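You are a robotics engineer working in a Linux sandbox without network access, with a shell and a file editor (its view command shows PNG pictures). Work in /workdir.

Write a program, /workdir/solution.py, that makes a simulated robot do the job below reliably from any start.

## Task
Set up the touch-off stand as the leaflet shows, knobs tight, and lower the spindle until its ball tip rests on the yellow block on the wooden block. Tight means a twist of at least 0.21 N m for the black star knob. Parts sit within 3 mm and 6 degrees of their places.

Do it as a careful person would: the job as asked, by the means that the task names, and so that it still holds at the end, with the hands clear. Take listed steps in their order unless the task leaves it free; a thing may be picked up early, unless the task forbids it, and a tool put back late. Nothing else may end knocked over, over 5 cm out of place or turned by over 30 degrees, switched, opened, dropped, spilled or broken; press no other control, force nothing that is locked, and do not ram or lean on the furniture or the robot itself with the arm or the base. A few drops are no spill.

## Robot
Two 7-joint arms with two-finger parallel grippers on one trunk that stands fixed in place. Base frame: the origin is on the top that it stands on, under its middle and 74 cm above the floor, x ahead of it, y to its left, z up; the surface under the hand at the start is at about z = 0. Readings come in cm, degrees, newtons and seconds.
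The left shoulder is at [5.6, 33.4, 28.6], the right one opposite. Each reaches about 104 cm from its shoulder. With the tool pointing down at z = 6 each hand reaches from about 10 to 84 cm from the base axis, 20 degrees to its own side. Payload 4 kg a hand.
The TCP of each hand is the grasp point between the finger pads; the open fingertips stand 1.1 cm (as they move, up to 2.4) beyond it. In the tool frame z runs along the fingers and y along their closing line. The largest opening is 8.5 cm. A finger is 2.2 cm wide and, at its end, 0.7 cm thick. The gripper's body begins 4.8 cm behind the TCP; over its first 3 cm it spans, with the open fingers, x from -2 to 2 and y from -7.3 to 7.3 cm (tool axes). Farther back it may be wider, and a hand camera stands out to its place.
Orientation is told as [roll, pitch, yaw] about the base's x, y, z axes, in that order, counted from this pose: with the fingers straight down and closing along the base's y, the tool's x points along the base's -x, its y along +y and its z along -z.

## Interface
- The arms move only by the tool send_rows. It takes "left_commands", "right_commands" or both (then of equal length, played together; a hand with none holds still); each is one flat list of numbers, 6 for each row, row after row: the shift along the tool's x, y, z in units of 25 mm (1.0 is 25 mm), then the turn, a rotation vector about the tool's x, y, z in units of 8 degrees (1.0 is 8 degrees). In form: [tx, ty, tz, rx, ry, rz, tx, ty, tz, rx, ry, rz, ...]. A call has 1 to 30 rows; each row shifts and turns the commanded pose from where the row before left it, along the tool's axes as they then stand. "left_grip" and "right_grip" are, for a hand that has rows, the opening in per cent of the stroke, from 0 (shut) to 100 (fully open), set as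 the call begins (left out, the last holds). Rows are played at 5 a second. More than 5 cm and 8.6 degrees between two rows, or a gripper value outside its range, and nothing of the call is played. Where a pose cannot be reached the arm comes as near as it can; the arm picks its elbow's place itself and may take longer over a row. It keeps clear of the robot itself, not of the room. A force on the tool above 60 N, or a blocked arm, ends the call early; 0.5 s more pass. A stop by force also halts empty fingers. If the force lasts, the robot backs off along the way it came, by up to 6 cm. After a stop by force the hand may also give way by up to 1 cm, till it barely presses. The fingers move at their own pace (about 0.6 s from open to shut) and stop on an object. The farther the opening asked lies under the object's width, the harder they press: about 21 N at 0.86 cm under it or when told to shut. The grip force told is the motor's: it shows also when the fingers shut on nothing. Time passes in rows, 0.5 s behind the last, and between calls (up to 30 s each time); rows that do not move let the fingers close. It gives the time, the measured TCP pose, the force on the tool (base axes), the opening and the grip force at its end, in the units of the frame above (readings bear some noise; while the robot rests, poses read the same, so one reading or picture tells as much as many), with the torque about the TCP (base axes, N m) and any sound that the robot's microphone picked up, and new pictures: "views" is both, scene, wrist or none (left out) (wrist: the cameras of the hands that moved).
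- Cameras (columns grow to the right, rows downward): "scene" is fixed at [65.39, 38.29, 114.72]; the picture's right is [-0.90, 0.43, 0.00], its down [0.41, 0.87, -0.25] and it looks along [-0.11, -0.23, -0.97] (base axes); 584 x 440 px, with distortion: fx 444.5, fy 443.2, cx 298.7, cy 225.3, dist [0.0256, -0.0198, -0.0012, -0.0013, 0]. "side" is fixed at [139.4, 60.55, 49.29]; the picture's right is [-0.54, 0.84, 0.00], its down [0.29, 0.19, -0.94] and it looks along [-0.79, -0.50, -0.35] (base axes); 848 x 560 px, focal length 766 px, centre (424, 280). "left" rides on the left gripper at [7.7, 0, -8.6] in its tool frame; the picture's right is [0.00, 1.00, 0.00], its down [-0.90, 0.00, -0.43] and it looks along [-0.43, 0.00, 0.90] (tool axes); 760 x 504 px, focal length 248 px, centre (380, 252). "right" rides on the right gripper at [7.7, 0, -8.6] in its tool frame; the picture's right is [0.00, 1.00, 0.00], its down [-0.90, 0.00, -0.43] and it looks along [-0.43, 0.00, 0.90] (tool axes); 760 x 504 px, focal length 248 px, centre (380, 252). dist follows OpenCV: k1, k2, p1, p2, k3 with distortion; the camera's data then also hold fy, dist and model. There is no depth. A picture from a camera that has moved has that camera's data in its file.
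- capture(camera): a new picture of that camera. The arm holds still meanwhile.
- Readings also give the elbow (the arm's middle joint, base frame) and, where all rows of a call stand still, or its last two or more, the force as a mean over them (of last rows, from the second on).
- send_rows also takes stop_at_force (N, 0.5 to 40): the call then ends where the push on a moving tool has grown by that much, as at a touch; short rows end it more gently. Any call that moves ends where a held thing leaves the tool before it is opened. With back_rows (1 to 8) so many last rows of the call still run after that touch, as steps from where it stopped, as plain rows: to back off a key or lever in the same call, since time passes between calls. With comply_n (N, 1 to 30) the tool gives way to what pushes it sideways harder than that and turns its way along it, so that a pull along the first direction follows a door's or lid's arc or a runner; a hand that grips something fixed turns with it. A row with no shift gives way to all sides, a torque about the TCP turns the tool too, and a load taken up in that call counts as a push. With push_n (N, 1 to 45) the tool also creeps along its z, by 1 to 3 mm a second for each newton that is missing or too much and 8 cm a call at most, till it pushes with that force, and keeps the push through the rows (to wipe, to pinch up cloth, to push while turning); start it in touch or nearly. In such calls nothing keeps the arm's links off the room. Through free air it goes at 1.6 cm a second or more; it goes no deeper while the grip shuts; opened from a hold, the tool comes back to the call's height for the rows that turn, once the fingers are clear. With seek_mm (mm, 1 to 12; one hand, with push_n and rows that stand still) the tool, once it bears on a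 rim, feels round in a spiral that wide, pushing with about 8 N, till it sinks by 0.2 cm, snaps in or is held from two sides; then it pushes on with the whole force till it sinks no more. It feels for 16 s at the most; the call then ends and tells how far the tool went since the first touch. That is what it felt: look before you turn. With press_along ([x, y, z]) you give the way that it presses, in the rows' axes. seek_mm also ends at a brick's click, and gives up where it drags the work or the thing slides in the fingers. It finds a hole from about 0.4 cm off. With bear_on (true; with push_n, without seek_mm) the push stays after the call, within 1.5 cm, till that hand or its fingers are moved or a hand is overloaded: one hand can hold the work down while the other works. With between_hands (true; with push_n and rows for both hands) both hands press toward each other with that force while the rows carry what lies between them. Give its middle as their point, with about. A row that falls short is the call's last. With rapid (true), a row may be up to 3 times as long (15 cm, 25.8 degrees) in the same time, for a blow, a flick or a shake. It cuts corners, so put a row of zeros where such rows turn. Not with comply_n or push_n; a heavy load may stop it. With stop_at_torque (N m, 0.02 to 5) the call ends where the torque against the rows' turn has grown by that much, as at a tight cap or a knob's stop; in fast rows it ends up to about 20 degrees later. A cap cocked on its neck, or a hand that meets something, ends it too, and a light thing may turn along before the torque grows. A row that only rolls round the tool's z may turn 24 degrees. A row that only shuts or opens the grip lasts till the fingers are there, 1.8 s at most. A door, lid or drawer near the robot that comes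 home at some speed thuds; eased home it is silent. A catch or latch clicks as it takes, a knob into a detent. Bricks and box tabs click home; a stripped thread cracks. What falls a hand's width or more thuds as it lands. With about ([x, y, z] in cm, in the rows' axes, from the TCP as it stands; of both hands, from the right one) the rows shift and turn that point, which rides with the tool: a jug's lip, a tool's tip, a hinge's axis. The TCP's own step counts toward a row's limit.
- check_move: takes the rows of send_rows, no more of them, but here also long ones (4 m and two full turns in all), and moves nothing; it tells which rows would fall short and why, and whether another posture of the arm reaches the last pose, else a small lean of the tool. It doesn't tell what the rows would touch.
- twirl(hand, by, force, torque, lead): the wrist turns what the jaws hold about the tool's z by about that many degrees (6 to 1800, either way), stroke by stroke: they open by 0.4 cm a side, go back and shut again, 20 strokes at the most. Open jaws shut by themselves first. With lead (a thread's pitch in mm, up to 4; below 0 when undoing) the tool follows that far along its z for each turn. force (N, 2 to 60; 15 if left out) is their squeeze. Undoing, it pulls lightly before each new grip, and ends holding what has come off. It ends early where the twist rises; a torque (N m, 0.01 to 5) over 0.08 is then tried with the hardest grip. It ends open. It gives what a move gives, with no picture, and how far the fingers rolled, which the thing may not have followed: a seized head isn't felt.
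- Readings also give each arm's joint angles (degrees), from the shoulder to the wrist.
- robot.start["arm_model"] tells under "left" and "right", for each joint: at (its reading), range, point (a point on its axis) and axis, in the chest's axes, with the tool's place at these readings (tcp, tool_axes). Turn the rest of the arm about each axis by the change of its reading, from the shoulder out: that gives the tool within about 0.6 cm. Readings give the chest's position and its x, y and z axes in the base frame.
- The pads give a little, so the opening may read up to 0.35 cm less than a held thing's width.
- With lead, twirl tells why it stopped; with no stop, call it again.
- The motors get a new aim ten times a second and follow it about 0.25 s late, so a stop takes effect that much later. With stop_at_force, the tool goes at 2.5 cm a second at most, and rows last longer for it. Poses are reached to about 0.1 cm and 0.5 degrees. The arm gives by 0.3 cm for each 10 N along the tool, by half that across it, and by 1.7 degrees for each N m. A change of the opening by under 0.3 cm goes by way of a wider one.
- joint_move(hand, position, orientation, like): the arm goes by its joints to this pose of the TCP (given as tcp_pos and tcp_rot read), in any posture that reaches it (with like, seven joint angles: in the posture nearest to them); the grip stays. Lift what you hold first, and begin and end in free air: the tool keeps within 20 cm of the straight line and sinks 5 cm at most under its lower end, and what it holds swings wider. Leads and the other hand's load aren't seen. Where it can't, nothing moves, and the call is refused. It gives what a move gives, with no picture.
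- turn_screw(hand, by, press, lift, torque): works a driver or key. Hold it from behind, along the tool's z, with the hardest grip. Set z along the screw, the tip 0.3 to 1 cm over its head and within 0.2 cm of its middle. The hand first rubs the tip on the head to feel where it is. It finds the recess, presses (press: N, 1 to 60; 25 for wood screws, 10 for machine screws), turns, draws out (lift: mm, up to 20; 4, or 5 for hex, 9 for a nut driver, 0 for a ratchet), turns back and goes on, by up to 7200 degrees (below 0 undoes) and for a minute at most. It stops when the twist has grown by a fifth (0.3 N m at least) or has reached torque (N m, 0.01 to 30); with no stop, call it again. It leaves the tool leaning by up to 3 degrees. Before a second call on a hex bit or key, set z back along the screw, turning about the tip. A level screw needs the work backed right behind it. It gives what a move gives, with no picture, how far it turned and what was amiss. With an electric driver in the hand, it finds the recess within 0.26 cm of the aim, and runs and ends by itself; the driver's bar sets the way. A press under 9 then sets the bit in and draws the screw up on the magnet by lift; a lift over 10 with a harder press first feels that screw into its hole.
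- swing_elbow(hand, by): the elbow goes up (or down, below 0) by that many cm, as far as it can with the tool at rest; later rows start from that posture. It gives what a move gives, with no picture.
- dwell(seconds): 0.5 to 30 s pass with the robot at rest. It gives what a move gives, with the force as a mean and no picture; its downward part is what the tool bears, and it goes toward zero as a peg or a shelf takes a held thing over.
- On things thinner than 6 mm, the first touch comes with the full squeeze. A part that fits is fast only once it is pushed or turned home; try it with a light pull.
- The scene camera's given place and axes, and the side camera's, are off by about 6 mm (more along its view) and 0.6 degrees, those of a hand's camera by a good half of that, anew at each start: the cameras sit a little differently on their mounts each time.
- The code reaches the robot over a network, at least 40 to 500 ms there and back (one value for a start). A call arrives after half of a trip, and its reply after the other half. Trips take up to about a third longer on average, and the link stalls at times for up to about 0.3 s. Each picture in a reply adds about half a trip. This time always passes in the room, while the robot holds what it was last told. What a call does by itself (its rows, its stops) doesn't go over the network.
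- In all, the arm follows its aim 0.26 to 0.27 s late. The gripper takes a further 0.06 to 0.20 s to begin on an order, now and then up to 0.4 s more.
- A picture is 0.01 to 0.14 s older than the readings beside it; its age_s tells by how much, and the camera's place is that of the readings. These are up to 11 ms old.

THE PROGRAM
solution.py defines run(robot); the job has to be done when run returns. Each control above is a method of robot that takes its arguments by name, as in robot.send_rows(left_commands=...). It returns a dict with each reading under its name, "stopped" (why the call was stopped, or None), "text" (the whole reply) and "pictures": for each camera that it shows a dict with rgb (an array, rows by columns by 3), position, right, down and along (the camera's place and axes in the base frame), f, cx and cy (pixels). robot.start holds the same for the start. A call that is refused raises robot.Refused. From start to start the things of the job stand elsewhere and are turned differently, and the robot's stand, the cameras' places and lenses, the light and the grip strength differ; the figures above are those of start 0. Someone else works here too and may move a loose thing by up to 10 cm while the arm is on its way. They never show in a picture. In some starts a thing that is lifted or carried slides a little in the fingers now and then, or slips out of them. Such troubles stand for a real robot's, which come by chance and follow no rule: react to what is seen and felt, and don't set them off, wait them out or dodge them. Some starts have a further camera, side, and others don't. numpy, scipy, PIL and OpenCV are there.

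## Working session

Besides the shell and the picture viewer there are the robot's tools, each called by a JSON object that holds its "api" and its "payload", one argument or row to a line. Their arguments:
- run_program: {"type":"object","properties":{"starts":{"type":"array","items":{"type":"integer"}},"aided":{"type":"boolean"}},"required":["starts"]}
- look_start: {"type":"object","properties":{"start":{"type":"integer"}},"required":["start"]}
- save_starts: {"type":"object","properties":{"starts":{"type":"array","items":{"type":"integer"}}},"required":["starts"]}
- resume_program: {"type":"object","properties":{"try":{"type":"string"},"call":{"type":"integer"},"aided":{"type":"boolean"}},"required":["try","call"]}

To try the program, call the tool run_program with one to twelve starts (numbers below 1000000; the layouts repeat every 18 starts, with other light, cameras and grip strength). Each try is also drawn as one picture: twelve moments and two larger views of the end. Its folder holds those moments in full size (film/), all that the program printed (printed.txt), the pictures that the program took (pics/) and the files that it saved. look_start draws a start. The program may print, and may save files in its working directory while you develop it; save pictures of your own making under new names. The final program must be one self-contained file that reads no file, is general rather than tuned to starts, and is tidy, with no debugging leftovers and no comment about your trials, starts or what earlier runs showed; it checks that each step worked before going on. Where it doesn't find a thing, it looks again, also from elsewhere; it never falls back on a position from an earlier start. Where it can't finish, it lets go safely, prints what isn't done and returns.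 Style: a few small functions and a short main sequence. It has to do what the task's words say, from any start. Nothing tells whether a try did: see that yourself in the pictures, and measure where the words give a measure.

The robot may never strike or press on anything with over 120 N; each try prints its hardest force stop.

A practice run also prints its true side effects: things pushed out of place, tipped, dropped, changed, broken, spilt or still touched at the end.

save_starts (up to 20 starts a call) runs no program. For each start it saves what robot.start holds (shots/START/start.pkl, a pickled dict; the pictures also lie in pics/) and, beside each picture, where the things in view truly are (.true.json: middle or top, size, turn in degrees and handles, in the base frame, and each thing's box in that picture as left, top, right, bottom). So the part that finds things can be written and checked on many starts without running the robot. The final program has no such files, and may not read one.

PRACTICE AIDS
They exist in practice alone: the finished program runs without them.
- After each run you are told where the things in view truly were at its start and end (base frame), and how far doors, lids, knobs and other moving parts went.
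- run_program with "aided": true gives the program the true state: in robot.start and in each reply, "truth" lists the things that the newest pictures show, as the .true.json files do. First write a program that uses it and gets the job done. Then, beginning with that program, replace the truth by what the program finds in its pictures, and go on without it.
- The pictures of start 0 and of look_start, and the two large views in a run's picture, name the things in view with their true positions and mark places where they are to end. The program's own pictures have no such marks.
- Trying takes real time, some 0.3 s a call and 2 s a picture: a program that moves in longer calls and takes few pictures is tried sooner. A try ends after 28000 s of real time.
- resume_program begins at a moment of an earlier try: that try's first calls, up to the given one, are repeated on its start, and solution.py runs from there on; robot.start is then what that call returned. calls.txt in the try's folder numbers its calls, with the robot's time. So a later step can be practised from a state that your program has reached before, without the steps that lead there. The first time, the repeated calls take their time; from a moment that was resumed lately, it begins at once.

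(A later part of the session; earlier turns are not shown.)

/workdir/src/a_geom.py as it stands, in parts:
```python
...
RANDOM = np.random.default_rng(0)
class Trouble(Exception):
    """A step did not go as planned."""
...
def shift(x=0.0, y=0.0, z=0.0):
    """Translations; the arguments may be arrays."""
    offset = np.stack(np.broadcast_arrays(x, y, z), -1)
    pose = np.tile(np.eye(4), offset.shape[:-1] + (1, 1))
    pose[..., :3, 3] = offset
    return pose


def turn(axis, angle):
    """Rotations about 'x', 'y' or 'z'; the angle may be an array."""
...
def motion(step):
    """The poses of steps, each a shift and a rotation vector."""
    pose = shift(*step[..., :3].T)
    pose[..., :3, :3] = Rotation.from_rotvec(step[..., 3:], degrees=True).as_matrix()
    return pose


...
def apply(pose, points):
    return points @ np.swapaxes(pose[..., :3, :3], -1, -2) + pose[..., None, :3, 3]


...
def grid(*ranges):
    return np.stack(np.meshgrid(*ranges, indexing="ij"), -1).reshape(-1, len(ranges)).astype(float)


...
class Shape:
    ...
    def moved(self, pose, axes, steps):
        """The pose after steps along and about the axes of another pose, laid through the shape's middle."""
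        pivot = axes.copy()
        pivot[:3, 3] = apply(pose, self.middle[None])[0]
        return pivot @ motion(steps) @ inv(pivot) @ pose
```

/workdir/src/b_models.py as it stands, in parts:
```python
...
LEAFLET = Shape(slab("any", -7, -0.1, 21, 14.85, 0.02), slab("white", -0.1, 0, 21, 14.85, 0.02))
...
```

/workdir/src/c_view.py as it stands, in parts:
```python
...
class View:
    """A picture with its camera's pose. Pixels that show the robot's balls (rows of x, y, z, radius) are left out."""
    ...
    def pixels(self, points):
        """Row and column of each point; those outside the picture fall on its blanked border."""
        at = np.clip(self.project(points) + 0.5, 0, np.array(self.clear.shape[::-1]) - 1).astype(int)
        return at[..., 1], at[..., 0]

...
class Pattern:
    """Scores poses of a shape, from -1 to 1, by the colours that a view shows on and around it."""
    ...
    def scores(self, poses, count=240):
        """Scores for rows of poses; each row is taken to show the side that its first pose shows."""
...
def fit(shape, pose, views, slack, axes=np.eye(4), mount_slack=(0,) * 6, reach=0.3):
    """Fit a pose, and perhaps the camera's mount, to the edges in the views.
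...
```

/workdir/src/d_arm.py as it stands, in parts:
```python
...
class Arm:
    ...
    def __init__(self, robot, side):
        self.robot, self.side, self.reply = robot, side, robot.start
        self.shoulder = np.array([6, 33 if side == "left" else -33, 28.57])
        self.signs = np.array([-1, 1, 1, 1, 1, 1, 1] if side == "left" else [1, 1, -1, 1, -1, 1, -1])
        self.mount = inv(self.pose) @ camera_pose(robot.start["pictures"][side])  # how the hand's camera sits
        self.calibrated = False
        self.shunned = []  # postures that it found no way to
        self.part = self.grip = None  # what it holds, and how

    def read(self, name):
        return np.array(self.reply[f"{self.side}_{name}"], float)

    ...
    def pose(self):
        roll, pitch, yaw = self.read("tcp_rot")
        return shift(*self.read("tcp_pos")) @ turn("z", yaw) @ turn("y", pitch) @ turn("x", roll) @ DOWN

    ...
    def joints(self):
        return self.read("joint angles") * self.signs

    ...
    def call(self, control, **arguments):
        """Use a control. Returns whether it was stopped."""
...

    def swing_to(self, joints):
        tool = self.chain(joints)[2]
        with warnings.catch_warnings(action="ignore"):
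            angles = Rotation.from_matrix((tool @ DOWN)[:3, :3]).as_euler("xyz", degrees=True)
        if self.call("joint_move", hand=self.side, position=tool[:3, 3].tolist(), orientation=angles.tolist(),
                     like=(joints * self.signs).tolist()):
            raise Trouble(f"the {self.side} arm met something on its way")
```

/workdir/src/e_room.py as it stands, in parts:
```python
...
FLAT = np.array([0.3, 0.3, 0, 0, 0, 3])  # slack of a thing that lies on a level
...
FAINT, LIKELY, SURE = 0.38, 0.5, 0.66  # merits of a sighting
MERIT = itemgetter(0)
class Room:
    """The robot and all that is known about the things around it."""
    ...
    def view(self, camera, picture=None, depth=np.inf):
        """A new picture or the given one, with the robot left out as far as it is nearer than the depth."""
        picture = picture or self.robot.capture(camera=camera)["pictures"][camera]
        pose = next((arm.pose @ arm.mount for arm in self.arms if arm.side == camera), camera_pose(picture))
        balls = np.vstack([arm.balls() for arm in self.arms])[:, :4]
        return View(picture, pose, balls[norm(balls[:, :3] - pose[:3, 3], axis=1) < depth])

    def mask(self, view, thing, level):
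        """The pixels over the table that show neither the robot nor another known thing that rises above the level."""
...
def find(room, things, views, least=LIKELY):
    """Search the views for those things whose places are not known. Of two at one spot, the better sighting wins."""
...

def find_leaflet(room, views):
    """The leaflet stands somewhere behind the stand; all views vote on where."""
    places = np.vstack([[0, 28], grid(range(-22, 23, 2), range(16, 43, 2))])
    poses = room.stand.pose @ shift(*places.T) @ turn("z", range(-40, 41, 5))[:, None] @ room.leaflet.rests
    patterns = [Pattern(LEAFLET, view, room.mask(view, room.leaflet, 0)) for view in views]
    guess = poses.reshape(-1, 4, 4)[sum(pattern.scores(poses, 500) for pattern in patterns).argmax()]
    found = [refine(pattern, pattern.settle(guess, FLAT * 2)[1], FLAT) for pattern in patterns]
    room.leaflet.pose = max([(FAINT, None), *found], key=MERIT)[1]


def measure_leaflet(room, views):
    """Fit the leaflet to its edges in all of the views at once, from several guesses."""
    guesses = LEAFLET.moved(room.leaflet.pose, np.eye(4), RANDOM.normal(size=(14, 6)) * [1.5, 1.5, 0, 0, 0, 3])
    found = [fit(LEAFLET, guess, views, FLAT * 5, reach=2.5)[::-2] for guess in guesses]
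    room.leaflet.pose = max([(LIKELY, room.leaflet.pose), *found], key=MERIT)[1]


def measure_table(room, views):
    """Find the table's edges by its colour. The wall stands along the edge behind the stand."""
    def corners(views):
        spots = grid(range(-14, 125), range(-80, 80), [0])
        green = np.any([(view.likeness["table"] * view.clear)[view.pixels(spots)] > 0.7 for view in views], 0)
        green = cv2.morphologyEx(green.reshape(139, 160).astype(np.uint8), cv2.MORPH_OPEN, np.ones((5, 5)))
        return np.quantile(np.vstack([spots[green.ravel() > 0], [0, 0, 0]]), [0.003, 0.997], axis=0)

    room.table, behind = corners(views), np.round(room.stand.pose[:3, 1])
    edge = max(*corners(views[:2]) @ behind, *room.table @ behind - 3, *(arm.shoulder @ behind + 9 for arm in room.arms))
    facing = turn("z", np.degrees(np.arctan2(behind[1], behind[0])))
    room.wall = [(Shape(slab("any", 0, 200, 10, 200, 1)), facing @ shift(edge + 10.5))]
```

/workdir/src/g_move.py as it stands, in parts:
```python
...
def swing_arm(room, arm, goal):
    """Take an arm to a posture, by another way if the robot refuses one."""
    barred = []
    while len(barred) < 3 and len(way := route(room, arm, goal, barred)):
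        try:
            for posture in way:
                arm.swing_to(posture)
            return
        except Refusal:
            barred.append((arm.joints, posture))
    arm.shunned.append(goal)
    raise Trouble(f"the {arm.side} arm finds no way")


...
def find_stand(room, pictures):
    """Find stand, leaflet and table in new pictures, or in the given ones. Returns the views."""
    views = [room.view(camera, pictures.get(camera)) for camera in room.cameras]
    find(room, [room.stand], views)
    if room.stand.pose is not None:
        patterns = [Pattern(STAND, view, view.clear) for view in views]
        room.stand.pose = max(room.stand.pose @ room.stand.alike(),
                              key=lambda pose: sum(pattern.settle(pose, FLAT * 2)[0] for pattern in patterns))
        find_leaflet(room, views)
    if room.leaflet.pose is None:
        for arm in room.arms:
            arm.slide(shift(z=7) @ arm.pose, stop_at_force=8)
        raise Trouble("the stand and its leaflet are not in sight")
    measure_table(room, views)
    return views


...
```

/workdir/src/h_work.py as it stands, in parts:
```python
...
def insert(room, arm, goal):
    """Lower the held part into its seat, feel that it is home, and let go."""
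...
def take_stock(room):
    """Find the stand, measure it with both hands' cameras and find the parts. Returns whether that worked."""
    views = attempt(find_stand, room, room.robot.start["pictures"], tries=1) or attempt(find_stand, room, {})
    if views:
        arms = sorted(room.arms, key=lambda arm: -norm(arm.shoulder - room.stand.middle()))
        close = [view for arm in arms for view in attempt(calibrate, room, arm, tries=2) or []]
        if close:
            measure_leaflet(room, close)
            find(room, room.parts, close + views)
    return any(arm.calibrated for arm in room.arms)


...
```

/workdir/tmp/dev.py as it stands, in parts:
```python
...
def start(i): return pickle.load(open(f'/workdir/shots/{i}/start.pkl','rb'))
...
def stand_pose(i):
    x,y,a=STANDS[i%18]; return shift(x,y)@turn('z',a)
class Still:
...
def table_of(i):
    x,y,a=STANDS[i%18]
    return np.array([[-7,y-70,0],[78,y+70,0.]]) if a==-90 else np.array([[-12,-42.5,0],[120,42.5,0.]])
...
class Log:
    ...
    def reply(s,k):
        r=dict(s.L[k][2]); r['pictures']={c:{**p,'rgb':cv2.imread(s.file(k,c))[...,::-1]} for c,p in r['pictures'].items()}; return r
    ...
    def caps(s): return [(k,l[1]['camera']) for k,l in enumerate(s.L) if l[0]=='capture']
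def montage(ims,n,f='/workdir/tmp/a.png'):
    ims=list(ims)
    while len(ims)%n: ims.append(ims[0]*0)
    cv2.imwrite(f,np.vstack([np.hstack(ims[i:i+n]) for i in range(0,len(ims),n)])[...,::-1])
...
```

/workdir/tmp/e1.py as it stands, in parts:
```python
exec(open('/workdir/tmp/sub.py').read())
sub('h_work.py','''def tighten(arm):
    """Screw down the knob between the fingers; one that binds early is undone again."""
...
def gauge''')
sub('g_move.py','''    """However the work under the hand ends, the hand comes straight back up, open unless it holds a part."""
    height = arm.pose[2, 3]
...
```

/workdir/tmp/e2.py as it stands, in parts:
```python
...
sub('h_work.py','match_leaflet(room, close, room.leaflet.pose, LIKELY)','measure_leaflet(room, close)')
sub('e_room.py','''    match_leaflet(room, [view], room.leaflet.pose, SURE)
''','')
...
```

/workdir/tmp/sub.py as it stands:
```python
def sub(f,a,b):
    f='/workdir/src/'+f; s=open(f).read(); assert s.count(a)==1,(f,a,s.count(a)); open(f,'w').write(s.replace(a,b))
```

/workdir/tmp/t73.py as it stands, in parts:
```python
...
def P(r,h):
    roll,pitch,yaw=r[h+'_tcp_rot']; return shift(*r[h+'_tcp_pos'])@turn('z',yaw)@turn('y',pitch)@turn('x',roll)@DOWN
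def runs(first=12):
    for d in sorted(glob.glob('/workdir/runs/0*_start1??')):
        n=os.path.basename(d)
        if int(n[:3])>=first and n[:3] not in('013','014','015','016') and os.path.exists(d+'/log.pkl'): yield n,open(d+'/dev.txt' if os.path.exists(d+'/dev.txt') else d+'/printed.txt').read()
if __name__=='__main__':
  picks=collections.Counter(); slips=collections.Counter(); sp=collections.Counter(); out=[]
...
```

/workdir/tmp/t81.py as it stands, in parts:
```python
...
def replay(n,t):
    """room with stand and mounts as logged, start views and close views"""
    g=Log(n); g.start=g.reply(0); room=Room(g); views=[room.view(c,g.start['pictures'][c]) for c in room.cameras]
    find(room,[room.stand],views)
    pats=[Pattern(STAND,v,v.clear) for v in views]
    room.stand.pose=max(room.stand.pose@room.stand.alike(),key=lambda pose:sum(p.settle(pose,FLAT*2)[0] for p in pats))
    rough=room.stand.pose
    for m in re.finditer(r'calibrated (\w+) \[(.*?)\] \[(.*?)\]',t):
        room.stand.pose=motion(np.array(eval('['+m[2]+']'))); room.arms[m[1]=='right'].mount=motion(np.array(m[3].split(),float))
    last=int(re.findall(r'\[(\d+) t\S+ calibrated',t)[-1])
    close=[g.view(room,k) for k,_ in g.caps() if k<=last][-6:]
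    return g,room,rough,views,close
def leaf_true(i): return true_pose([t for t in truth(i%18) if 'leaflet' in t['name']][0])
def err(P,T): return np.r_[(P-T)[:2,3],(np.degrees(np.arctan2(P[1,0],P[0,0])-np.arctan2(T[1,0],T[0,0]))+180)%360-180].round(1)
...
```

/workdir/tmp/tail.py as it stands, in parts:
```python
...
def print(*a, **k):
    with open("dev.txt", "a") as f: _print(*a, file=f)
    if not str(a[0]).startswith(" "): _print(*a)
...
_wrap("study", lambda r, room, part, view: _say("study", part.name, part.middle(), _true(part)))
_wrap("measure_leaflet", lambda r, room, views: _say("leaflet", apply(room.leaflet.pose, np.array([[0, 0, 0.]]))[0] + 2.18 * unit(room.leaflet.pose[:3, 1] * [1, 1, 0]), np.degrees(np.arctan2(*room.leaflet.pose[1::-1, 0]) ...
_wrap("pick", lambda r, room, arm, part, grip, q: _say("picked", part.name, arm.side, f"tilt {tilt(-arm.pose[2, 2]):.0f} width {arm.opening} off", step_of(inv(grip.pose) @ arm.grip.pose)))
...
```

View /workdir/tmp/a.png

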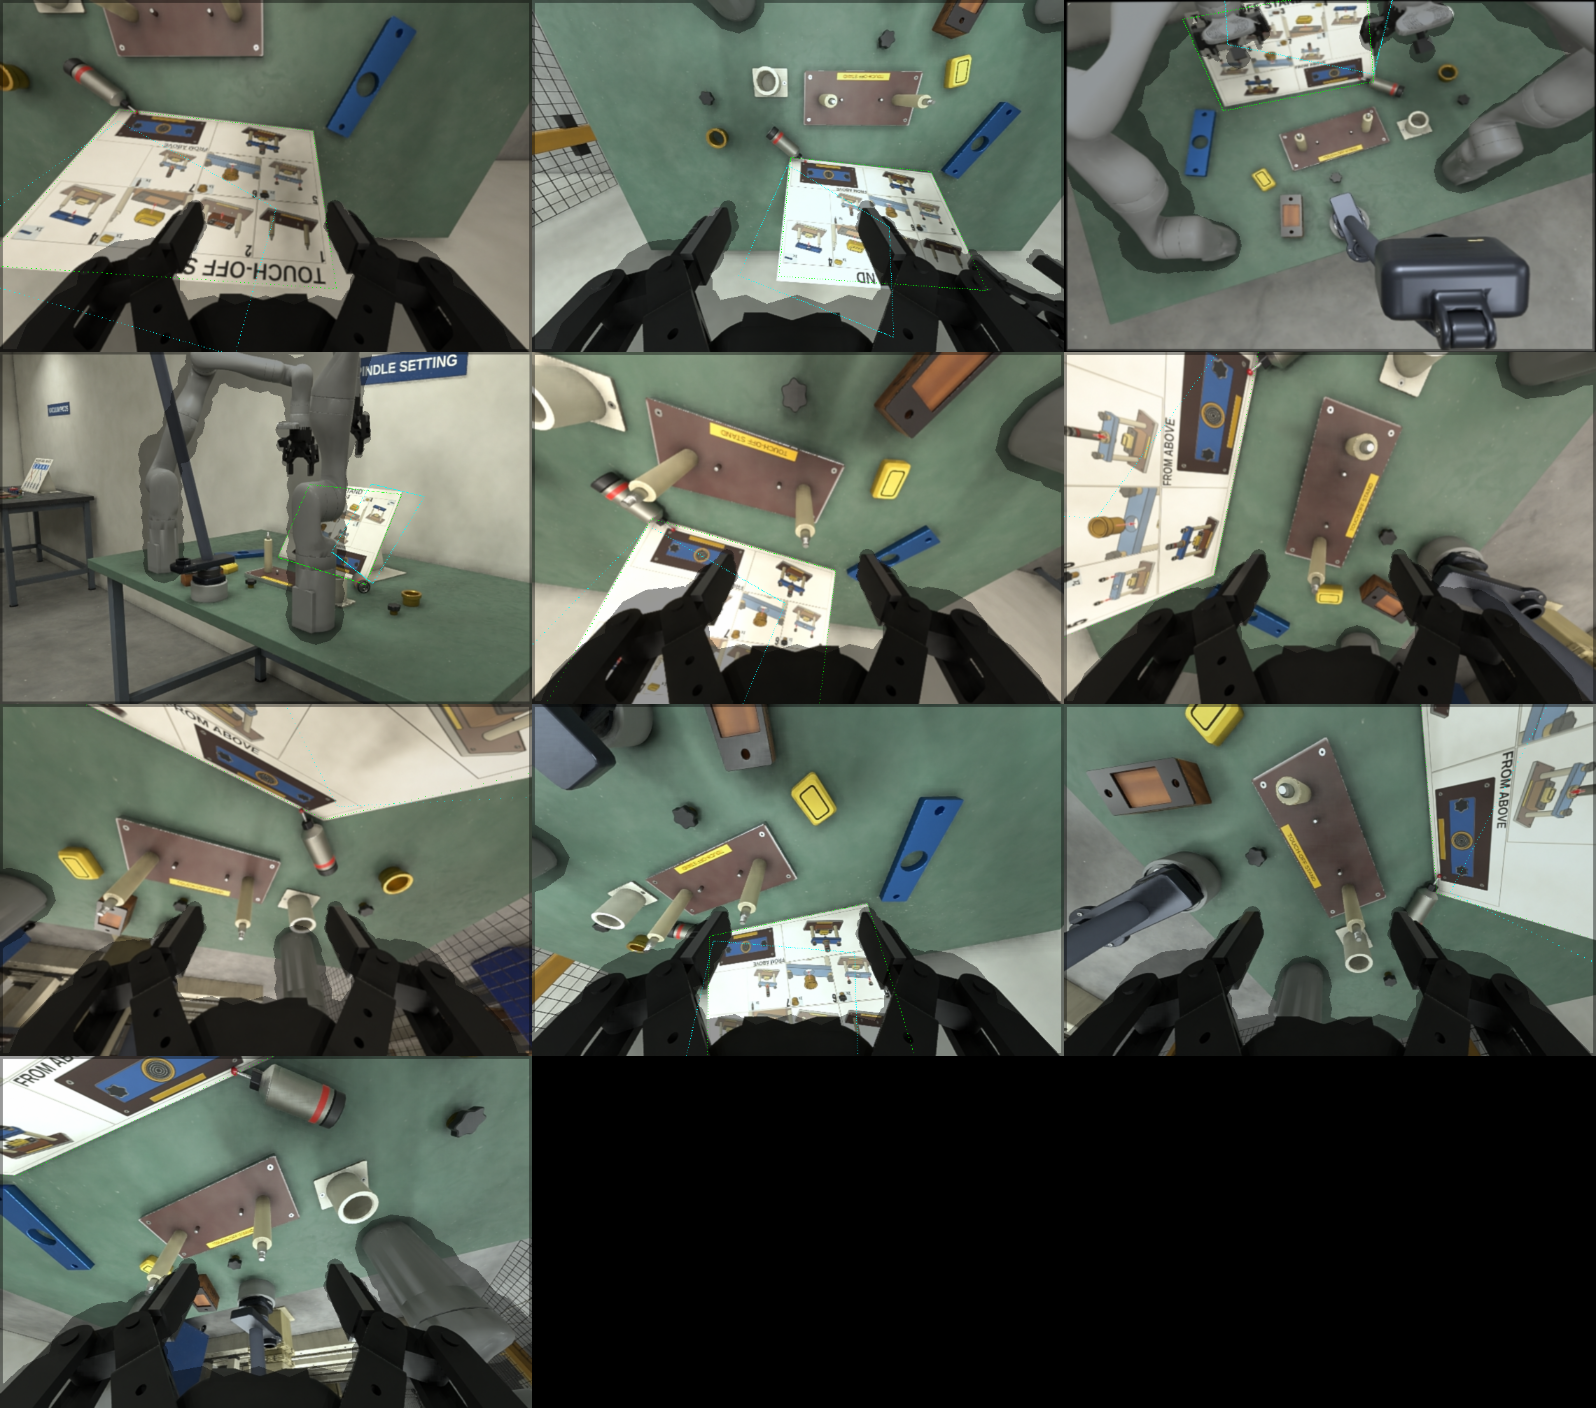

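```bash
cd /workdir; export OMP_NUM_THREADS=1 OPENBLAS_NUM_THREADS=1; cat > tmp/t82.py <<'E'
exec(open('/workdir/tmp/t81.py').read())
for n,t in runs():
    if n[-3:] not in sys.argv[1:]: continue
    g,room,rough,views,close=replay(n,t); T=leaf_true(g.i)
    places = np.vstack([[0, 28], grid(range(-22, 23, 2), range(16, 43, 2))])
    poses = rough @ shift(*places.T) @ turn("z", range(-40, 41, 5))[:, None] @ room.leaflet.rests
    pats=[Pattern(LEAFLET, v, room.mask(v, room.leaflet, 0)) for v in views+close]
    S=np.array([p.scores(poses,500).ravel() for p in pats]); P=poses.reshape(-1,4,4)
    k=S[:len(views)].sum(0).argmax(); j=np.argmin([norm(err(p,T)*[1,1,.4]) for p in P])
    print(n,err(P[k],T),S[:,k]); print('true',err(P[j],T),S[:,j]); print('exact',np.array([p.scores(T[None,None],500)[0,0] for p in pats]))
    k=S.sum(0).argmax(); print('all',err(P[k],T),S[:,k])
    if n[-3:]==sys.argv[1]: montage([cv2.resize(np.dstack([(-p.evidence[0]).clip(0,1),p.evidence[0].clip(0,1),1-p.mask*1.]),(532,352))*255 for p in pats],4)
E
python3 tmp/t82.py 176 155
```

```text
021_start155 [3.2 0.5 9. ] [0.47 0.46 0.58 0.57 0.32 0.45 0.   0.35 0.19 0.18]
true [-0.8  0.5 -1. ] [0.49 0.47 0.55 0.4  0.7  0.7  0.5  0.77 0.51 0.38]
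exact [0.53 0.54 0.64 0.43 0.58 0.69 0.55 0.68 0.49 0.37]
all [-0.8  0.5 -1. ] [0.49 0.47 0.55 0.4  0.7  0.7  0.5  0.77 0.51 0.38]
023_start176 [ 10.3  -7.8 -29.3] [0.39 0.53 0.59 0.56 0.34 0.17 0.13 0.21 0.4  0.  ]
true [0.3 0.2 0.7] [0.46 0.49 0.7  0.31 0.5  0.55 0.4  0.56 0.39 0.2 ]
exact [0.51 0.49 0.67 0.29 0.61 0.65 0.54 0.63 0.56 0.32]
all [-1.7  0.2 -4.3] [0.42 0.48 0.7  0.28 0.67 0.65 0.35 0.67 0.63 0.29][ WARN:0@10.371] global loadsave.cpp:1063 imwrite_ Unsupported depth image for selected encoder is fallbacked to CV_8U.
```

View /workdir/tmp/a.png

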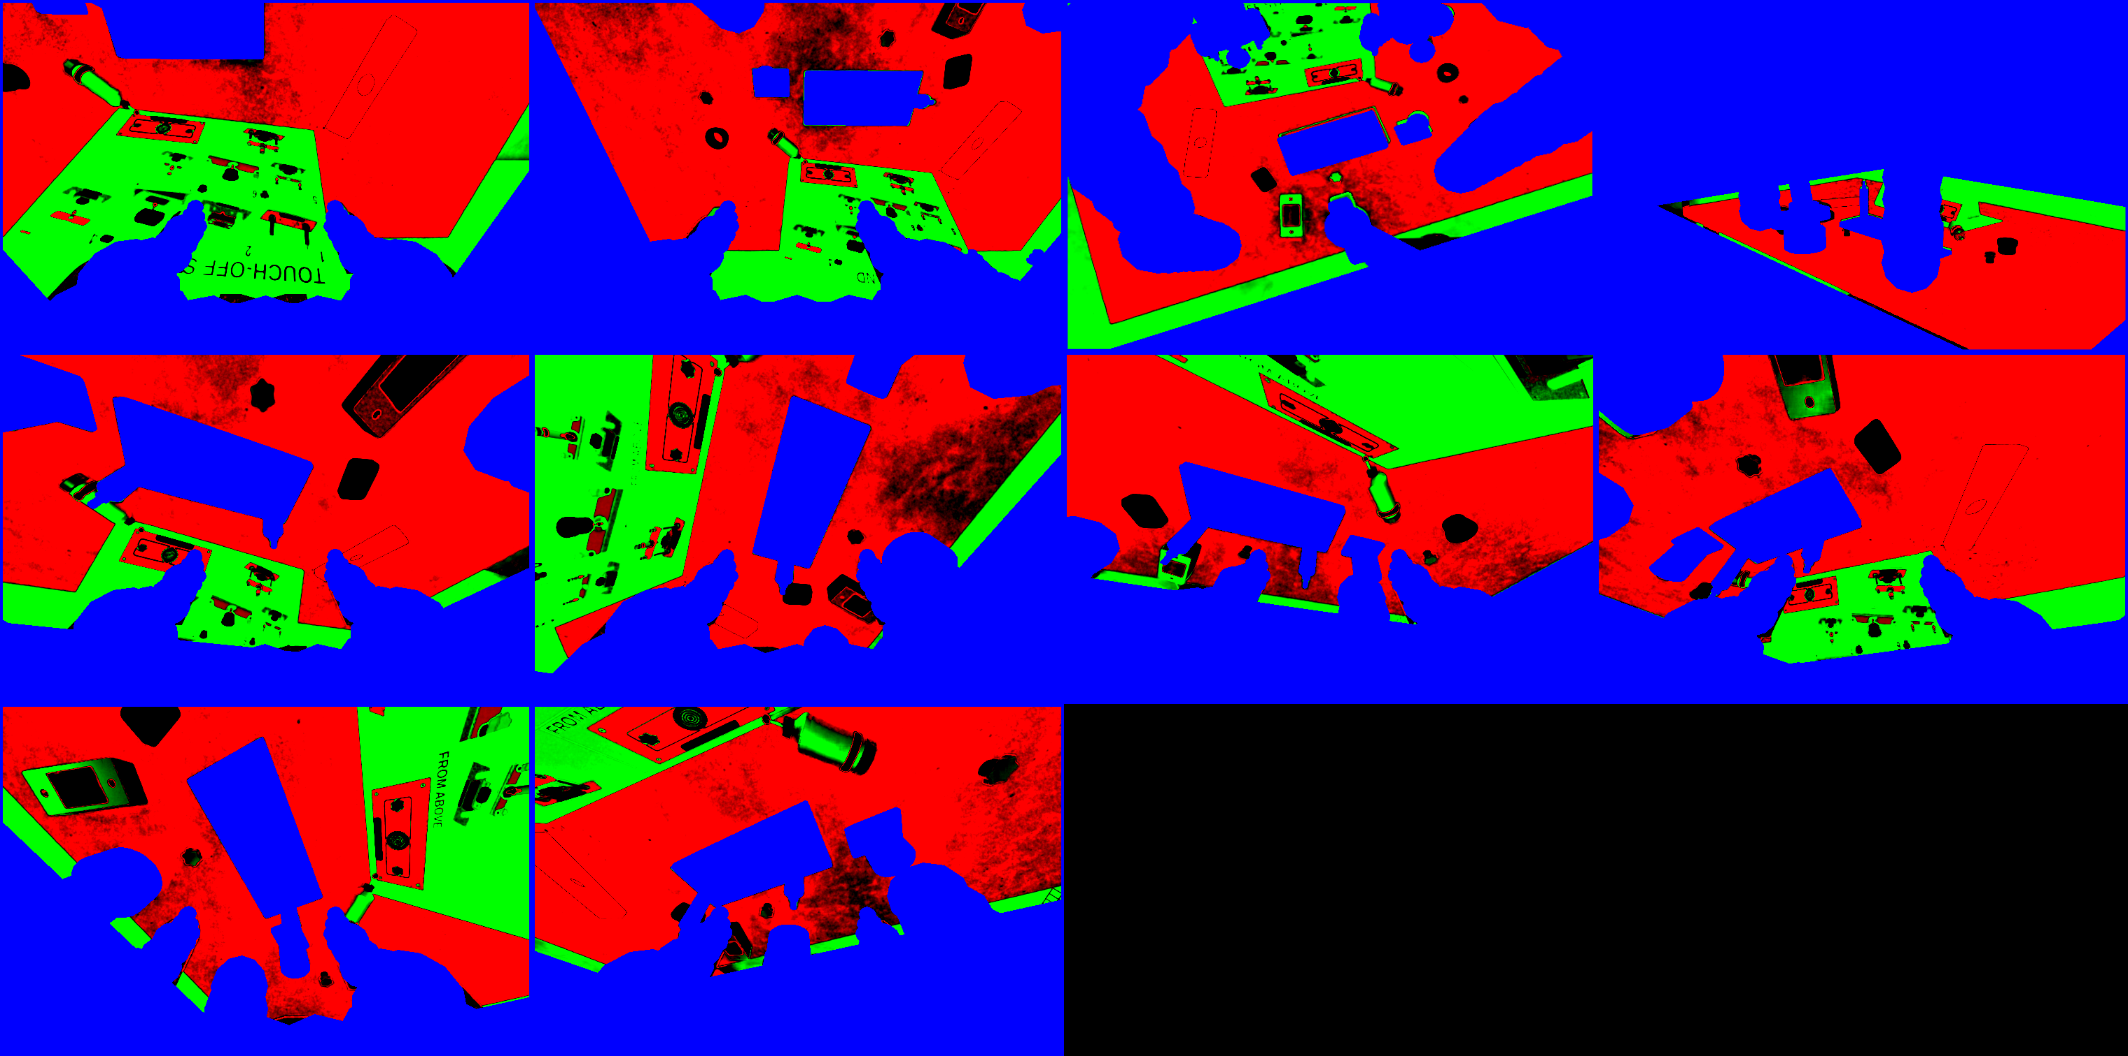

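```bash
cd /workdir; export OMP_NUM_THREADS=1 OPENBLAS_NUM_THREADS=1; mkdir -p tmp/lf; cat > tmp/t83.py <<'E'
exec(open('/workdir/tmp/t81.py').read())
from multiprocessing import Pool
def pack(room,v): return dict(pose=v.pose,focal=v.focal,centre=v.centre,white=(v.likeness['white']*100).astype(np.int8),table=(v.likeness['table']*100).astype(np.int8),mask=room.mask(v,room.leaflet,0).astype(np.int8))
def one(a):
    n,t=a
    try:
        if t is None:
            i=n; r=Still(i); room=Room(r); views=[room.view(c,r.start['pictures'][c]) for c in room.cameras]; close=[]
            rough=room.stand.pose=stand_pose(i)@shift(*RANDOM.normal(size=2)*.4)
        else:
            g,room,rough,views,close=replay(n,t); i=g.i
        measure_table(room,views)
        pickle.dump(dict(i=i,rough=rough,stand=room.stand.pose,table=room.table,views=[pack(room,v) for v in views],close=[pack(room,v) for v in close]),open(f'/workdir/tmp/lf/{n}.pkl','wb'))
    except Exception as e: print(n,repr(e))
import __main__; __main__.one=one; one.__module__='__main__'
jobs=list(runs())+[(i,None) for i in STARTS]
k=int(sys.argv[1])
for j in jobs[k::2]: one(j)
E
(python3 tmp/t83.py 0 & python3 tmp/t83.py 1; wait); ls tmp/lf | wc -l; du -sh tmp/lf; df -h /workdir | tail -1
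```

```text
122
1.1G	tmp/lf
/dev/vda        252G  4.8G   77G   6% /
```

```bash
cd /workdir; export OMP_NUM_THREADS=1 OPENBLAS_NUM_THREADS=1; cat > tmp/t84.py <<'E'
exec(open('/workdir/tmp/t81.py').read())
def unpack(d):
    v=View.__new__(View); v.pose,v.focal,v.centre,v.clear=d['pose'],d['focal'],d['centre'],d['mask']; v.ev=(d['white']/100.-d['table']/100.)*d['mask']; return v
rests=(shift(z=13.47) @ turn("x", 60))[None]
def votes(stand,views):
    poses=(stand@shift(*grid(range(-24,25,2),range(14,45,2)).T)@turn('z',range(-40,41,4))[:,None]@rests).reshape(-1,4,4)
    points=apply(poses,grid(np.linspace(-20,20,15),np.linspace(-14,14,11),[0])).astype(np.float32); out=[]
    for v in views:
        sight=v.pose[:3,3].astype(np.float32)-points; size=abs(sight@poses[:,:3,2:3])[...,0]/norm(sight,axis=-1)**3
        out.append((v.ev[v.pixels(points)]*size).sum(1)*7.56)
    return poses,np.array(out)
R={}
for f in sorted(glob.glob('/workdir/tmp/lf/*.pkl'))[int(sys.argv[1])::2]:
    d=pickle.load(open(f,'rb')); T=leaf_true(d['i']); t0=time.process_time()
    P,V=votes(d['rough'],[unpack(v) for v in d['views']+d['close']]); n=len(d['views'])
    E=np.c_[(P-T)[:,:2,3],(np.degrees(np.arctan2(P[:,1,0],P[:,0,0])-np.arctan2(T[1,0],T[0,0]))+180)%360-180]
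    R[f.split('/')[-1][:-4]]=(E.astype(np.float32),V.astype(np.float32),n)
print(time.process_time()-t0)
pickle.dump(R,open(f'/workdir/tmp/lfv{sys.argv[1]}.pkl','wb'))
E
(python3 tmp/t84.py 0 & python3 tmp/t84.py 1; wait); cat > tmp/t85.py <<'E'
import pickle,numpy as np
np.set_printoptions(precision=2,suppress=True,linewidth=170)
R={**pickle.load(open('/workdir/tmp/lfv0.pkl','rb')),**pickle.load(open('/workdir/tmp/lfv1.pkl','rb'))}
for name,sel in (('start',lambda n:slice(0,n)),('all',lambda n:slice(0,None))):
  for p in (0,.5,1):
    es=[]
    for k,(E,V,n) in R.items():
        W=V[sel(n)]; W=W/(W.max(1,keepdims=True).clip(0)+.01)**p; e=E[W.sum(0).argmax()]; es.append((np.hypot(*e[:2])+abs(e[2])*.37,k,e))
    es.sort(key=lambda x:-x[0]); print(name,p,np.median([e[0] for e in es]).round(1),[(k[-3:],e.round(0).tolist()) for _,k,e in es[:6]])
E
python3 tmp/t85.py
```

```text
0.5043449649999943
0.496949671000003
start 0 1.6 [('10', [-1.0, -1.0, 11.0]), ('16', [1.0, -3.0, 5.0]), ('174', [-0.0, -2.0, 8.0]), ('24', [3.0, -0.0, -3.0]), ('21', [-1.0, -2.0, -6.0]), ('132', [-3.0, -1.0, -3.0])]
start 0.5 1.5 [('10', [-1.0, -1.0, 11.0]), ('16', [1.0, -3.0, 5.0]), ('174', [-0.0, -2.0, 8.0]), ('140', [2.0, -1.0, 6.0]), ('121', [1.0, 2.0, -4.0]), ('110', [1.0, -1.0, -6.0])]
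start 1 1.6 [('104', [4.0, -3.0, 18.0]), ('9', [-1.0, 3.0, -4.0]), ('29', [2.0, 1.0, 4.0]), ('119', [2.0, 2.0, -5.0]), ('121', [1.0, 2.0, -4.0]), ('174', [-0.0, -4.0, 0.0])]
all 0 1.6 [('105', [2.0, 16.0, -37.0]), ('106', [14.0, -0.0, 37.0]), ('108', [14.0, -0.0, -31.0]), ('110', [15.0, 7.0, -22.0]), ('134', [-16.0, -2.0, -19.0]), ('175', [-3.0, -1.0, 13.0])]
all 0.5 1.5 [('10', [-1.0, -1.0, 11.0]), ('16', [1.0, -3.0, 5.0]), ('110', [1.0, -1.0, -6.0]), ('146', [1.0, -1.0, -6.0]), ('23', [2.0, 1.0, 4.0]), ('175', [1.0, -1.0, 5.0])]
all 1 1.5 [('9', [-1.0, 3.0, -4.0]), ('29', [2.0, 1.0, 4.0]), ('121', [1.0, 2.0, -4.0]), ('110', [1.0, -1.0, -6.0]), ('146', [1.0, -1.0, -6.0]), ('175', [1.0, -1.0, 5.0])]
```

```bash
cd /workdir; export OMP_NUM_THREADS=1 OPENBLAS_NUM_THREADS=1; cat > tmp/t85.py <<'E'
import pickle,numpy as np
np.set_printoptions(precision=2,suppress=True,linewidth=170)
R={**pickle.load(open('/workdir/tmp/lfv0.pkl','rb')),**pickle.load(open('/workdir/tmp/lfv1.pkl','rb'))}
es=[]
for k,(E,V,n) in R.items():
    W=V[:n]; M=W.max(1); S=(W/(M[:,None].clip(0)+.01)**.5).sum(0); far=(np.hypot(*(E-E[S.argmax()])[:,:2].T)+abs(E-E[S.argmax()])[:,2]*.37)>9
    es.append((S.max(),k,M,S[far].max()/S.max()))
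es.sort(key=lambda x:x[0])
for e in es[:8]+es[-2:]: print(e)
print(sorted([(round(float(e[3]),2),e[1]) for e in es])[-10:])
E
python3 tmp/t85.py
```

```text
(np.float32(0.9025836), '018_start131', array([0.31, 0.03, 0.03, 0.02], dtype=float32), np.float32(0.8800231))
(np.float32(0.9155594), '4', array([0.18, 0.03, 0.06, 0.03], dtype=float32), np.float32(0.78074944))
(np.float32(0.97240824), '021_start156', array([0.06, 0.25, 0.05, 0.01], dtype=float32), np.float32(0.83685935))
(np.float32(1.0003177), '012_start100', array([0.03, 0.36, 0.04, 0.02], dtype=float32), np.float32(0.8256345))
(np.float32(1.0102462), '62', array([0.21, 0.07, 0.07, 0.03], dtype=float32), np.float32(0.86342835))
(np.float32(1.0124711), '17', array([0.02, 0.42, 0.05, 0.02], dtype=float32), np.float32(0.87351114))
(np.float32(1.028556), '12', array([0.07, 0.29, 0.06, 0.02], dtype=float32), np.float32(0.8183272))
(np.float32(1.0341057), '017_start118', array([0.06, 0.33, 0.05, 0.02], dtype=float32), np.float32(0.81996465))
(np.float32(1.461318), '019_start144', array([0.17, 0.58, 0.05, 0.02], dtype=float32), np.float32(0.8342517))
(np.float32(1.5187665), '14', array([0.78, 0.25, 0.04, 0.01], dtype=float32), np.float32(0.84773785))
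[(0.9, '019_start139'), (0.9, '10'), (0.9, '7'), (0.9, '8'), (0.91, '012_start104'), (0.91, '019_start138'), (0.91, '022_start166'), (0.91, '023_start174'), (0.91, '15'), (0.95, '16')]
```

```bash
cd /workdir; export OMP_NUM_THREADS=1 OPENBLAS_NUM_THREADS=1; python3 - <<'E'
import sys,re; sys.path.insert(0,'tmp')
from sub import sub
s=open('src/e_room.py').read()
a=s[s.index('def find_leaflet'):s.index('def measure_table')]
sub('e_room.py',a,'''def find_leaflet(room, views):
    """The leaflet stands behind the stand, where its sheet takes in the most white and the least table in all views."""
    x, y, yaw = grid(range(-24, 25, 2), range(14, 45, 2), range(-40, 41, 4)).T
    poses, votes = room.stand.pose @ shift(x, y) @ turn("z", yaw) @ room.leaflet.rests, 0
    sheet = apply(poses, grid(np.linspace(-20, 20, 15), np.linspace(-14, 14, 11), [0]))
    for view in views:
        white = (view.likeness["white"] - view.likeness["table"]) * room.mask(view, room.leaflet, 0)
        sight = view.pose[:3, 3] - sheet
        vote = 7.5 * (white[view.pixels(sheet)] * abs(sight @ poses[:, :3, 2:3])[..., 0] / norm(sight, axis=2) ** 3).sum(1)
        votes += vote / np.sqrt(vote.max(initial=0) + 0.01)
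    if votes.max() < 0.5:
        raise Trouble("the leaflet is not in sight")
    guesses = LEAFLET.moved(poses[votes.argmax()], np.eye(4), RANDOM.normal(size=(16, 6)) * [1.5, 1.5, 0, 0, 0, 4])
    found = [fit(LEAFLET, guess, views, FLAT * 5, reach=2.5)[::-2] for guess in guesses]
    room.leaflet.pose = max([(0.2, poses[votes.argmax()]), *found], key=MERIT)[1]
    return max(found, key=MERIT)[0], poses[votes.argmax()], max(found, key=MERIT)[1]


''')
E
cat > tmp/t86.py <<'E'
exec(open('/workdir/tmp/t81.py').read())
for n,t in (list(runs())+[(i,None) for i in STARTS])[int(sys.argv[1])::2]:
    if t is None:
        i=n; r=Still(i); room=Room(r); views=[room.view(c,r.start['pictures'][c]) for c in room.cameras]; close=[]
        room.stand.pose=stand_pose(i)@shift(*RANDOM.normal(size=2)*.4)
    else:
        g,room,rough,views,close=replay(n,t); i=g.i
    measure_table(room,views); T=leaf_true(i); out=[]; t0=time.process_time()
    for vs in (views,close,close+views)[:3 if close else 1]:
        try: m,A,B=find_leaflet(room,vs); out.append((round(float(m),2),err(A,T).tolist(),err(B,T).tolist()))
        except Trouble: out.append(None)
    b=np.round(room.stand.pose[:3,1]); w=(inv(turn("z", np.degrees(np.arctan2(b[1], b[0]))))@room.wall[0][1])[0,3]-10.5-(table_of(i)@b).max()
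    print(repr((str(n)[-3:],round(float(w),1),out,round(time.process_time()-t0))),flush=True)
E
(python3 tmp/t86.py 0 > tmp/l0.txt & python3 tmp/t86.py 1 > tmp/l1.txt; wait); cat > tmp/t87.py <<'E'
import numpy as np
R=[eval(l) for f in '01' for l in open(f'/workdir/tmp/l{f}.txt')]
sz=lambda e: np.hypot(*e[:2])+abs(e[2])*.37
print('wall',sorted((r[1],r[0]) for r in R)[:3],sorted((r[1],r[0]) for r in R)[-5:],'cpu',max(r[3] for r in R))
for k,name in enumerate(('start','close','all')):
    X=[(r[0],r[2][k]) for r in R if len(r[2])>k]; print(name,len(X),'none',[n for n,x in X if x is None]); X=[x for x in X if x[1]]
    for j,w in ((1,'vote'),(2,'fit')):
        X.sort(key=lambda x:-sz(x[1][j])); print('  ',w,np.quantile([sz(x[1][j]) for x in X],[.5,.9]).round(1),[(n,x[0],x[j]) for n,x in X[:5]])
    print('   share',np.quantile([x[1][0] for x in X],[0,.05,.5,1]))
E
python3 tmp/t87.py
```

```text
wall [(-1.0, '13'), (-1.0, '139'), (-1.0, '15')] [(1.0, '123'), (1.5, '118'), (1.5, '23'), (2.5, '110'), (2.5, '174')] cpu 9
start 122 none []
   vote [1.8 3.5] [('154', 0.59, [-0.4, -2.0, 6.9]), ('174', 0.56, [0.4, -2.6, 4.8]), ('116', 0.6, [0.2, 1.6, -7.1]), ('114', 0.63, [-1.3, 1.3, -6.4]), ('155', 0.57, [0.9, -0.8, 8.1])]
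   fit [0.7 1.4] [('110', 0.59, [-1.8, -1.4, 0.3]), ('179', 0.53, [0.6, -0.5, 2.9]), ('123', 0.53, [-0.2, -1.0, 1.9]), ('149', 0.51, [0.8, -0.5, 2.1]), ('1', 0.61, [-0.7, -1.4, 0.4])]
   share [0.47 0.51 0.6  0.8 ]
close 84 none []
   vote [1.9 3. ] [('105', 0.2, [-0.3, 19.2, -24.8]), ('124', 0.74, [3.4, -0.5, 0.9]), ('178', 0.72, [3.5, -0.5, 0.4]), ('142', 0.71, [3.1, -0.5, 1.3]), ('164', 0.8, [0.8, -0.8, -6.3])]
   fit [0.2 0.5] [('105', 0.2, [1.1, 17.3, -34.8]), ('107', 0.72, [-0.5, -0.9, 0.7]), ('153', 0.71, [0.7, 0.6, -0.1]), ('103', 0.76, [0.0, -0.8, 0.4]), ('108', 0.65, [0.5, 0.2, 1.0])]
   share [0.2    0.6815 0.82   0.97  ]
all 84 none []
   vote [1.7 2.5] [('146', 0.66, [0.9, -0.8, -6.1]), ('133', 0.68, [1.7, -0.5, -4.0]), ('157', 0.66, [0.9, 0.6, 5.1]), ('119', 0.62, [0.9, 1.2, -3.9]), ('137', 0.6, [0.9, 1.2, -3.9])]
   fit [0.3 0.9] [('116', 0.53, [0.9, 0.3, 1.2]), ('154', 0.61, [-0.9, -0.6, -0.8]), ('150', 0.56, [0.3, 1.1, -0.6]), ('147', 0.55, [0.9, 0.1, 0.9]), ('179', 0.59, [-0.6, -1.0, -0.1])]
   share [0.48   0.5215 0.62   0.74  ]
```

```bash
cd /workdir; export OMP_NUM_THREADS=1 OPENBLAS_NUM_THREADS=1; python3 - <<'E'
import sys,re; sys.path.insert(0,'tmp')
from sub import sub
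s=open('src/e_room.py').read()
a=s[s.index('def find_leaflet'):s.index('def measure_table')]
sub('e_room.py',a,'''def measure_leaflet(room, guess, views):
    """Fit the leaflet to its edges in all of the views at once, from around a guess. A poor fit does not count."""
    guesses = LEAFLET.moved(guess, np.eye(4), RANDOM.normal(size=(16, 6)) * [1.5, 1.5, 0, 0, 0, 4])
    found = [fit(LEAFLET, each, views, FLAT * 5, reach=2.5)[::-2] for each in (guess, *guesses)]
    room.leaflet.pose = max([(FAINT, room.leaflet.pose), *found], key=MERIT)[1]


def find_leaflet(room, views):
    """The leaflet stands behind the stand, where its sheet takes in the most white and the least table in all views."""
    x, y, yaw = grid(range(-24, 25, 2), range(14, 45, 2), range(-40, 41, 4)).T
    poses, votes = room.stand.pose @ shift(x, y) @ turn("z", yaw) @ room.leaflet.rests, 0
    sheet = apply(poses, grid(np.linspace(-20, 20, 15), np.linspace(-14, 14, 11), [0]))
    for view in views:
        white = (view.likeness["white"] - view.likeness["table"]) * room.mask(view, room.leaflet, 0)
        sight = view.pose[:3, 3] - sheet
        size = abs(sight @ poses[:, :3, 2:3])[..., 0] / norm(sight, axis=2).clip(12) ** 3
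        vote = (white[view.pixels(sheet)] * size).sum(1)
        votes += vote / np.sqrt(vote.max(initial=0) + 0.0013)
    measure_leaflet(room, poses[votes.argmax()], views)


''')
sub('h_work.py','measure_leaflet(room, close)','measure_leaflet(room, room.leaflet.pose, close)')
sub('g_move.py','''    find(room, [room.stand], views)
''','''    room.stand.pose = None
    find(room, [room.stand], views)
''')
sub('g_move.py','''        find_leaflet(room, views)
''','''        measure_table(room, views)
        find_leaflet(room, views)
''')
sub('g_move.py','''not in sight")
    measure_table(room, views)
''','''not in sight")
''')
sub('g_move.py','''    """Take an arm to a posture, by another way if the robot refuses one."""''','''    """Take an arm to a posture, by another way if the robot refuses one. After a bump it looks for the leaflet anew."""''')
sub('g_move.py','''                arm.swing_to(posture)
''','''                if arm.swing_to(posture):
                    if "force" in arm.reply["stopped"]:
                        arm.shunned.append(goal)
                        find_leaflet(room, [room.view(camera) for camera in room.cameras])
                    raise Trouble(f"the {arm.side} arm was stopped on its way")
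''')
sub('d_arm.py','''    def swing_to(self, joints):
''','''    def swing_to(self, joints):
        """Go to a posture by the joints. Returns whether the arm was stopped on its way."""
''')
sub('d_arm.py','''        if self.call("joint_move", hand=self.side, position=tool[:3, 3].tolist(), orientation=angles.tolist(),
                     like=(joints * self.signs).tolist()):
            raise Trouble(f"the {self.side} arm met something on its way")
''','''        return self.call("joint_move", hand=self.side, position=tool[:3, 3].tolist(), orientation=angles.tolist(),
                         like=(joints * self.signs).tolist())
''')
sub('d_arm.py','postures that it found no way to','postures that it found no safe way to')
E
sed -i 's/_wrap("measure_leaflet", lambda r, room, views: _say(/_wrap("measure_leaflet", lambda r, room, guess, views: room.leaflet.pose is not None and _say(/' tmp/tail.py
cat > tmp/t86.py <<'E'
exec(open('/workdir/tmp/t81.py').read())
for n,t in (list(runs())+[(i,None) for i in STARTS])[int(sys.argv[1])::2]:
    if t is None: i=n; r=Still(i)
    else: r=g=Log(n); g.start=g.reply(0); i=g.i
    room=Room(r); T=leaf_true(i); out=[]; t0=time.process_time()
    views=find_stand(room,r.start['pictures']); out.append(err(room.leaflet.pose,T).tolist())
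    if t:
        for m in re.finditer(r'calibrated (\w+) \[(.*?)\] \[(.*?)\]',t):
            room.stand.pose=motion(np.array(eval('['+m[2]+']'))); room.arms[m[1]=='right'].mount=motion(np.array(m[3].split(),float))
        last=int(re.findall(r'\[(\d+) t\S+ calibrated',t)[-1])
        close=[g.view(room,k) for k,_ in g.caps() if k<=last][-6:]
        measure_leaflet(room,room.leaflet.pose,close); out.append(err(room.leaflet.pose,T).tolist())
        late=[g.view(room,k) for k,_ in g.caps()[-5:]]; P,_,share=fit(LEAFLET,room.leaflet.pose,late,FLAT*5,reach=1)
        out.append(err(P,T).tolist()+[round(float(share),2)])
    print(repr((str(n)[-3:],out,round(time.process_time()-t0))),flush=True)
E
(python3 tmp/t86.py 0 > tmp/l0.txt & python3 tmp/t86.py 1 > tmp/l1.txt; wait); cat > tmp/t87.py <<'E'
import numpy as np
R=[eval(l) for f in '01' for l in open(f'/workdir/tmp/l{f}.txt')]
sz=lambda e: np.hypot(*e[:2])+abs(e[2])*.37
for k,name in enumerate(('start','close','late')):
    X=sorted([(r[0],r[1][k]) for r in R if len(r[1])>k],key=lambda x:-sz(x[1])); print(name,len(X),np.quantile([sz(x[1]) for x in X],[.5,.9]).round(1),X[:6])
print(sorted((x[1][3],x[0]) for x in X)[:12])
E
python3 tmp/t87.py
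```

```text
start 122 [0.7 1.4] [('164', [2.1, -0.6, -0.4]), ('141', [1.2, 1.1, -0.5]), ('110', [-0.3, -1.5, 0.4]), ('123', [-0.3, -0.4, 3.0]), ('117', [0.9, -0.6, -1.3]), ('181', [-0.4, -1.1, -1.0])]
close 84 [0.2 0.4] [('108', [0.2, -1.1, 0.4]), ('104', [-0.1, -0.4, -0.8]), ('150', [-0.2, -0.3, 0.5]), ('156', [0.1, 0.2, 0.8]), ('167', [-0.2, -0.1, 0.8]), ('160', [-0.1, -0.1, 1.0])]
late 84 [0.3 0.7] [('155', [0.6, 0.0, -2.9, 0.13]), ('108', [0.3, -1.0, 0.8, 0.63]), ('166', [-0.4, 0.5, -1.5, 0.5]), ('114', [0.3, 0.2, 2.1, 0.58]), ('129', [0.4, 0.1, 1.7, 0.64]), ('165', [0.4, 0.1, 1.5, 0.79])]
[(0.0, '107'), (0.0, '122'), (0.0, '148'), (0.0, '157'), (0.13, '155'), (0.15, '176'), (0.39, '120'), (0.47, '127'), (0.5, '130'), (0.5, '166'), (0.58, '114'), (0.59, '141')]
```

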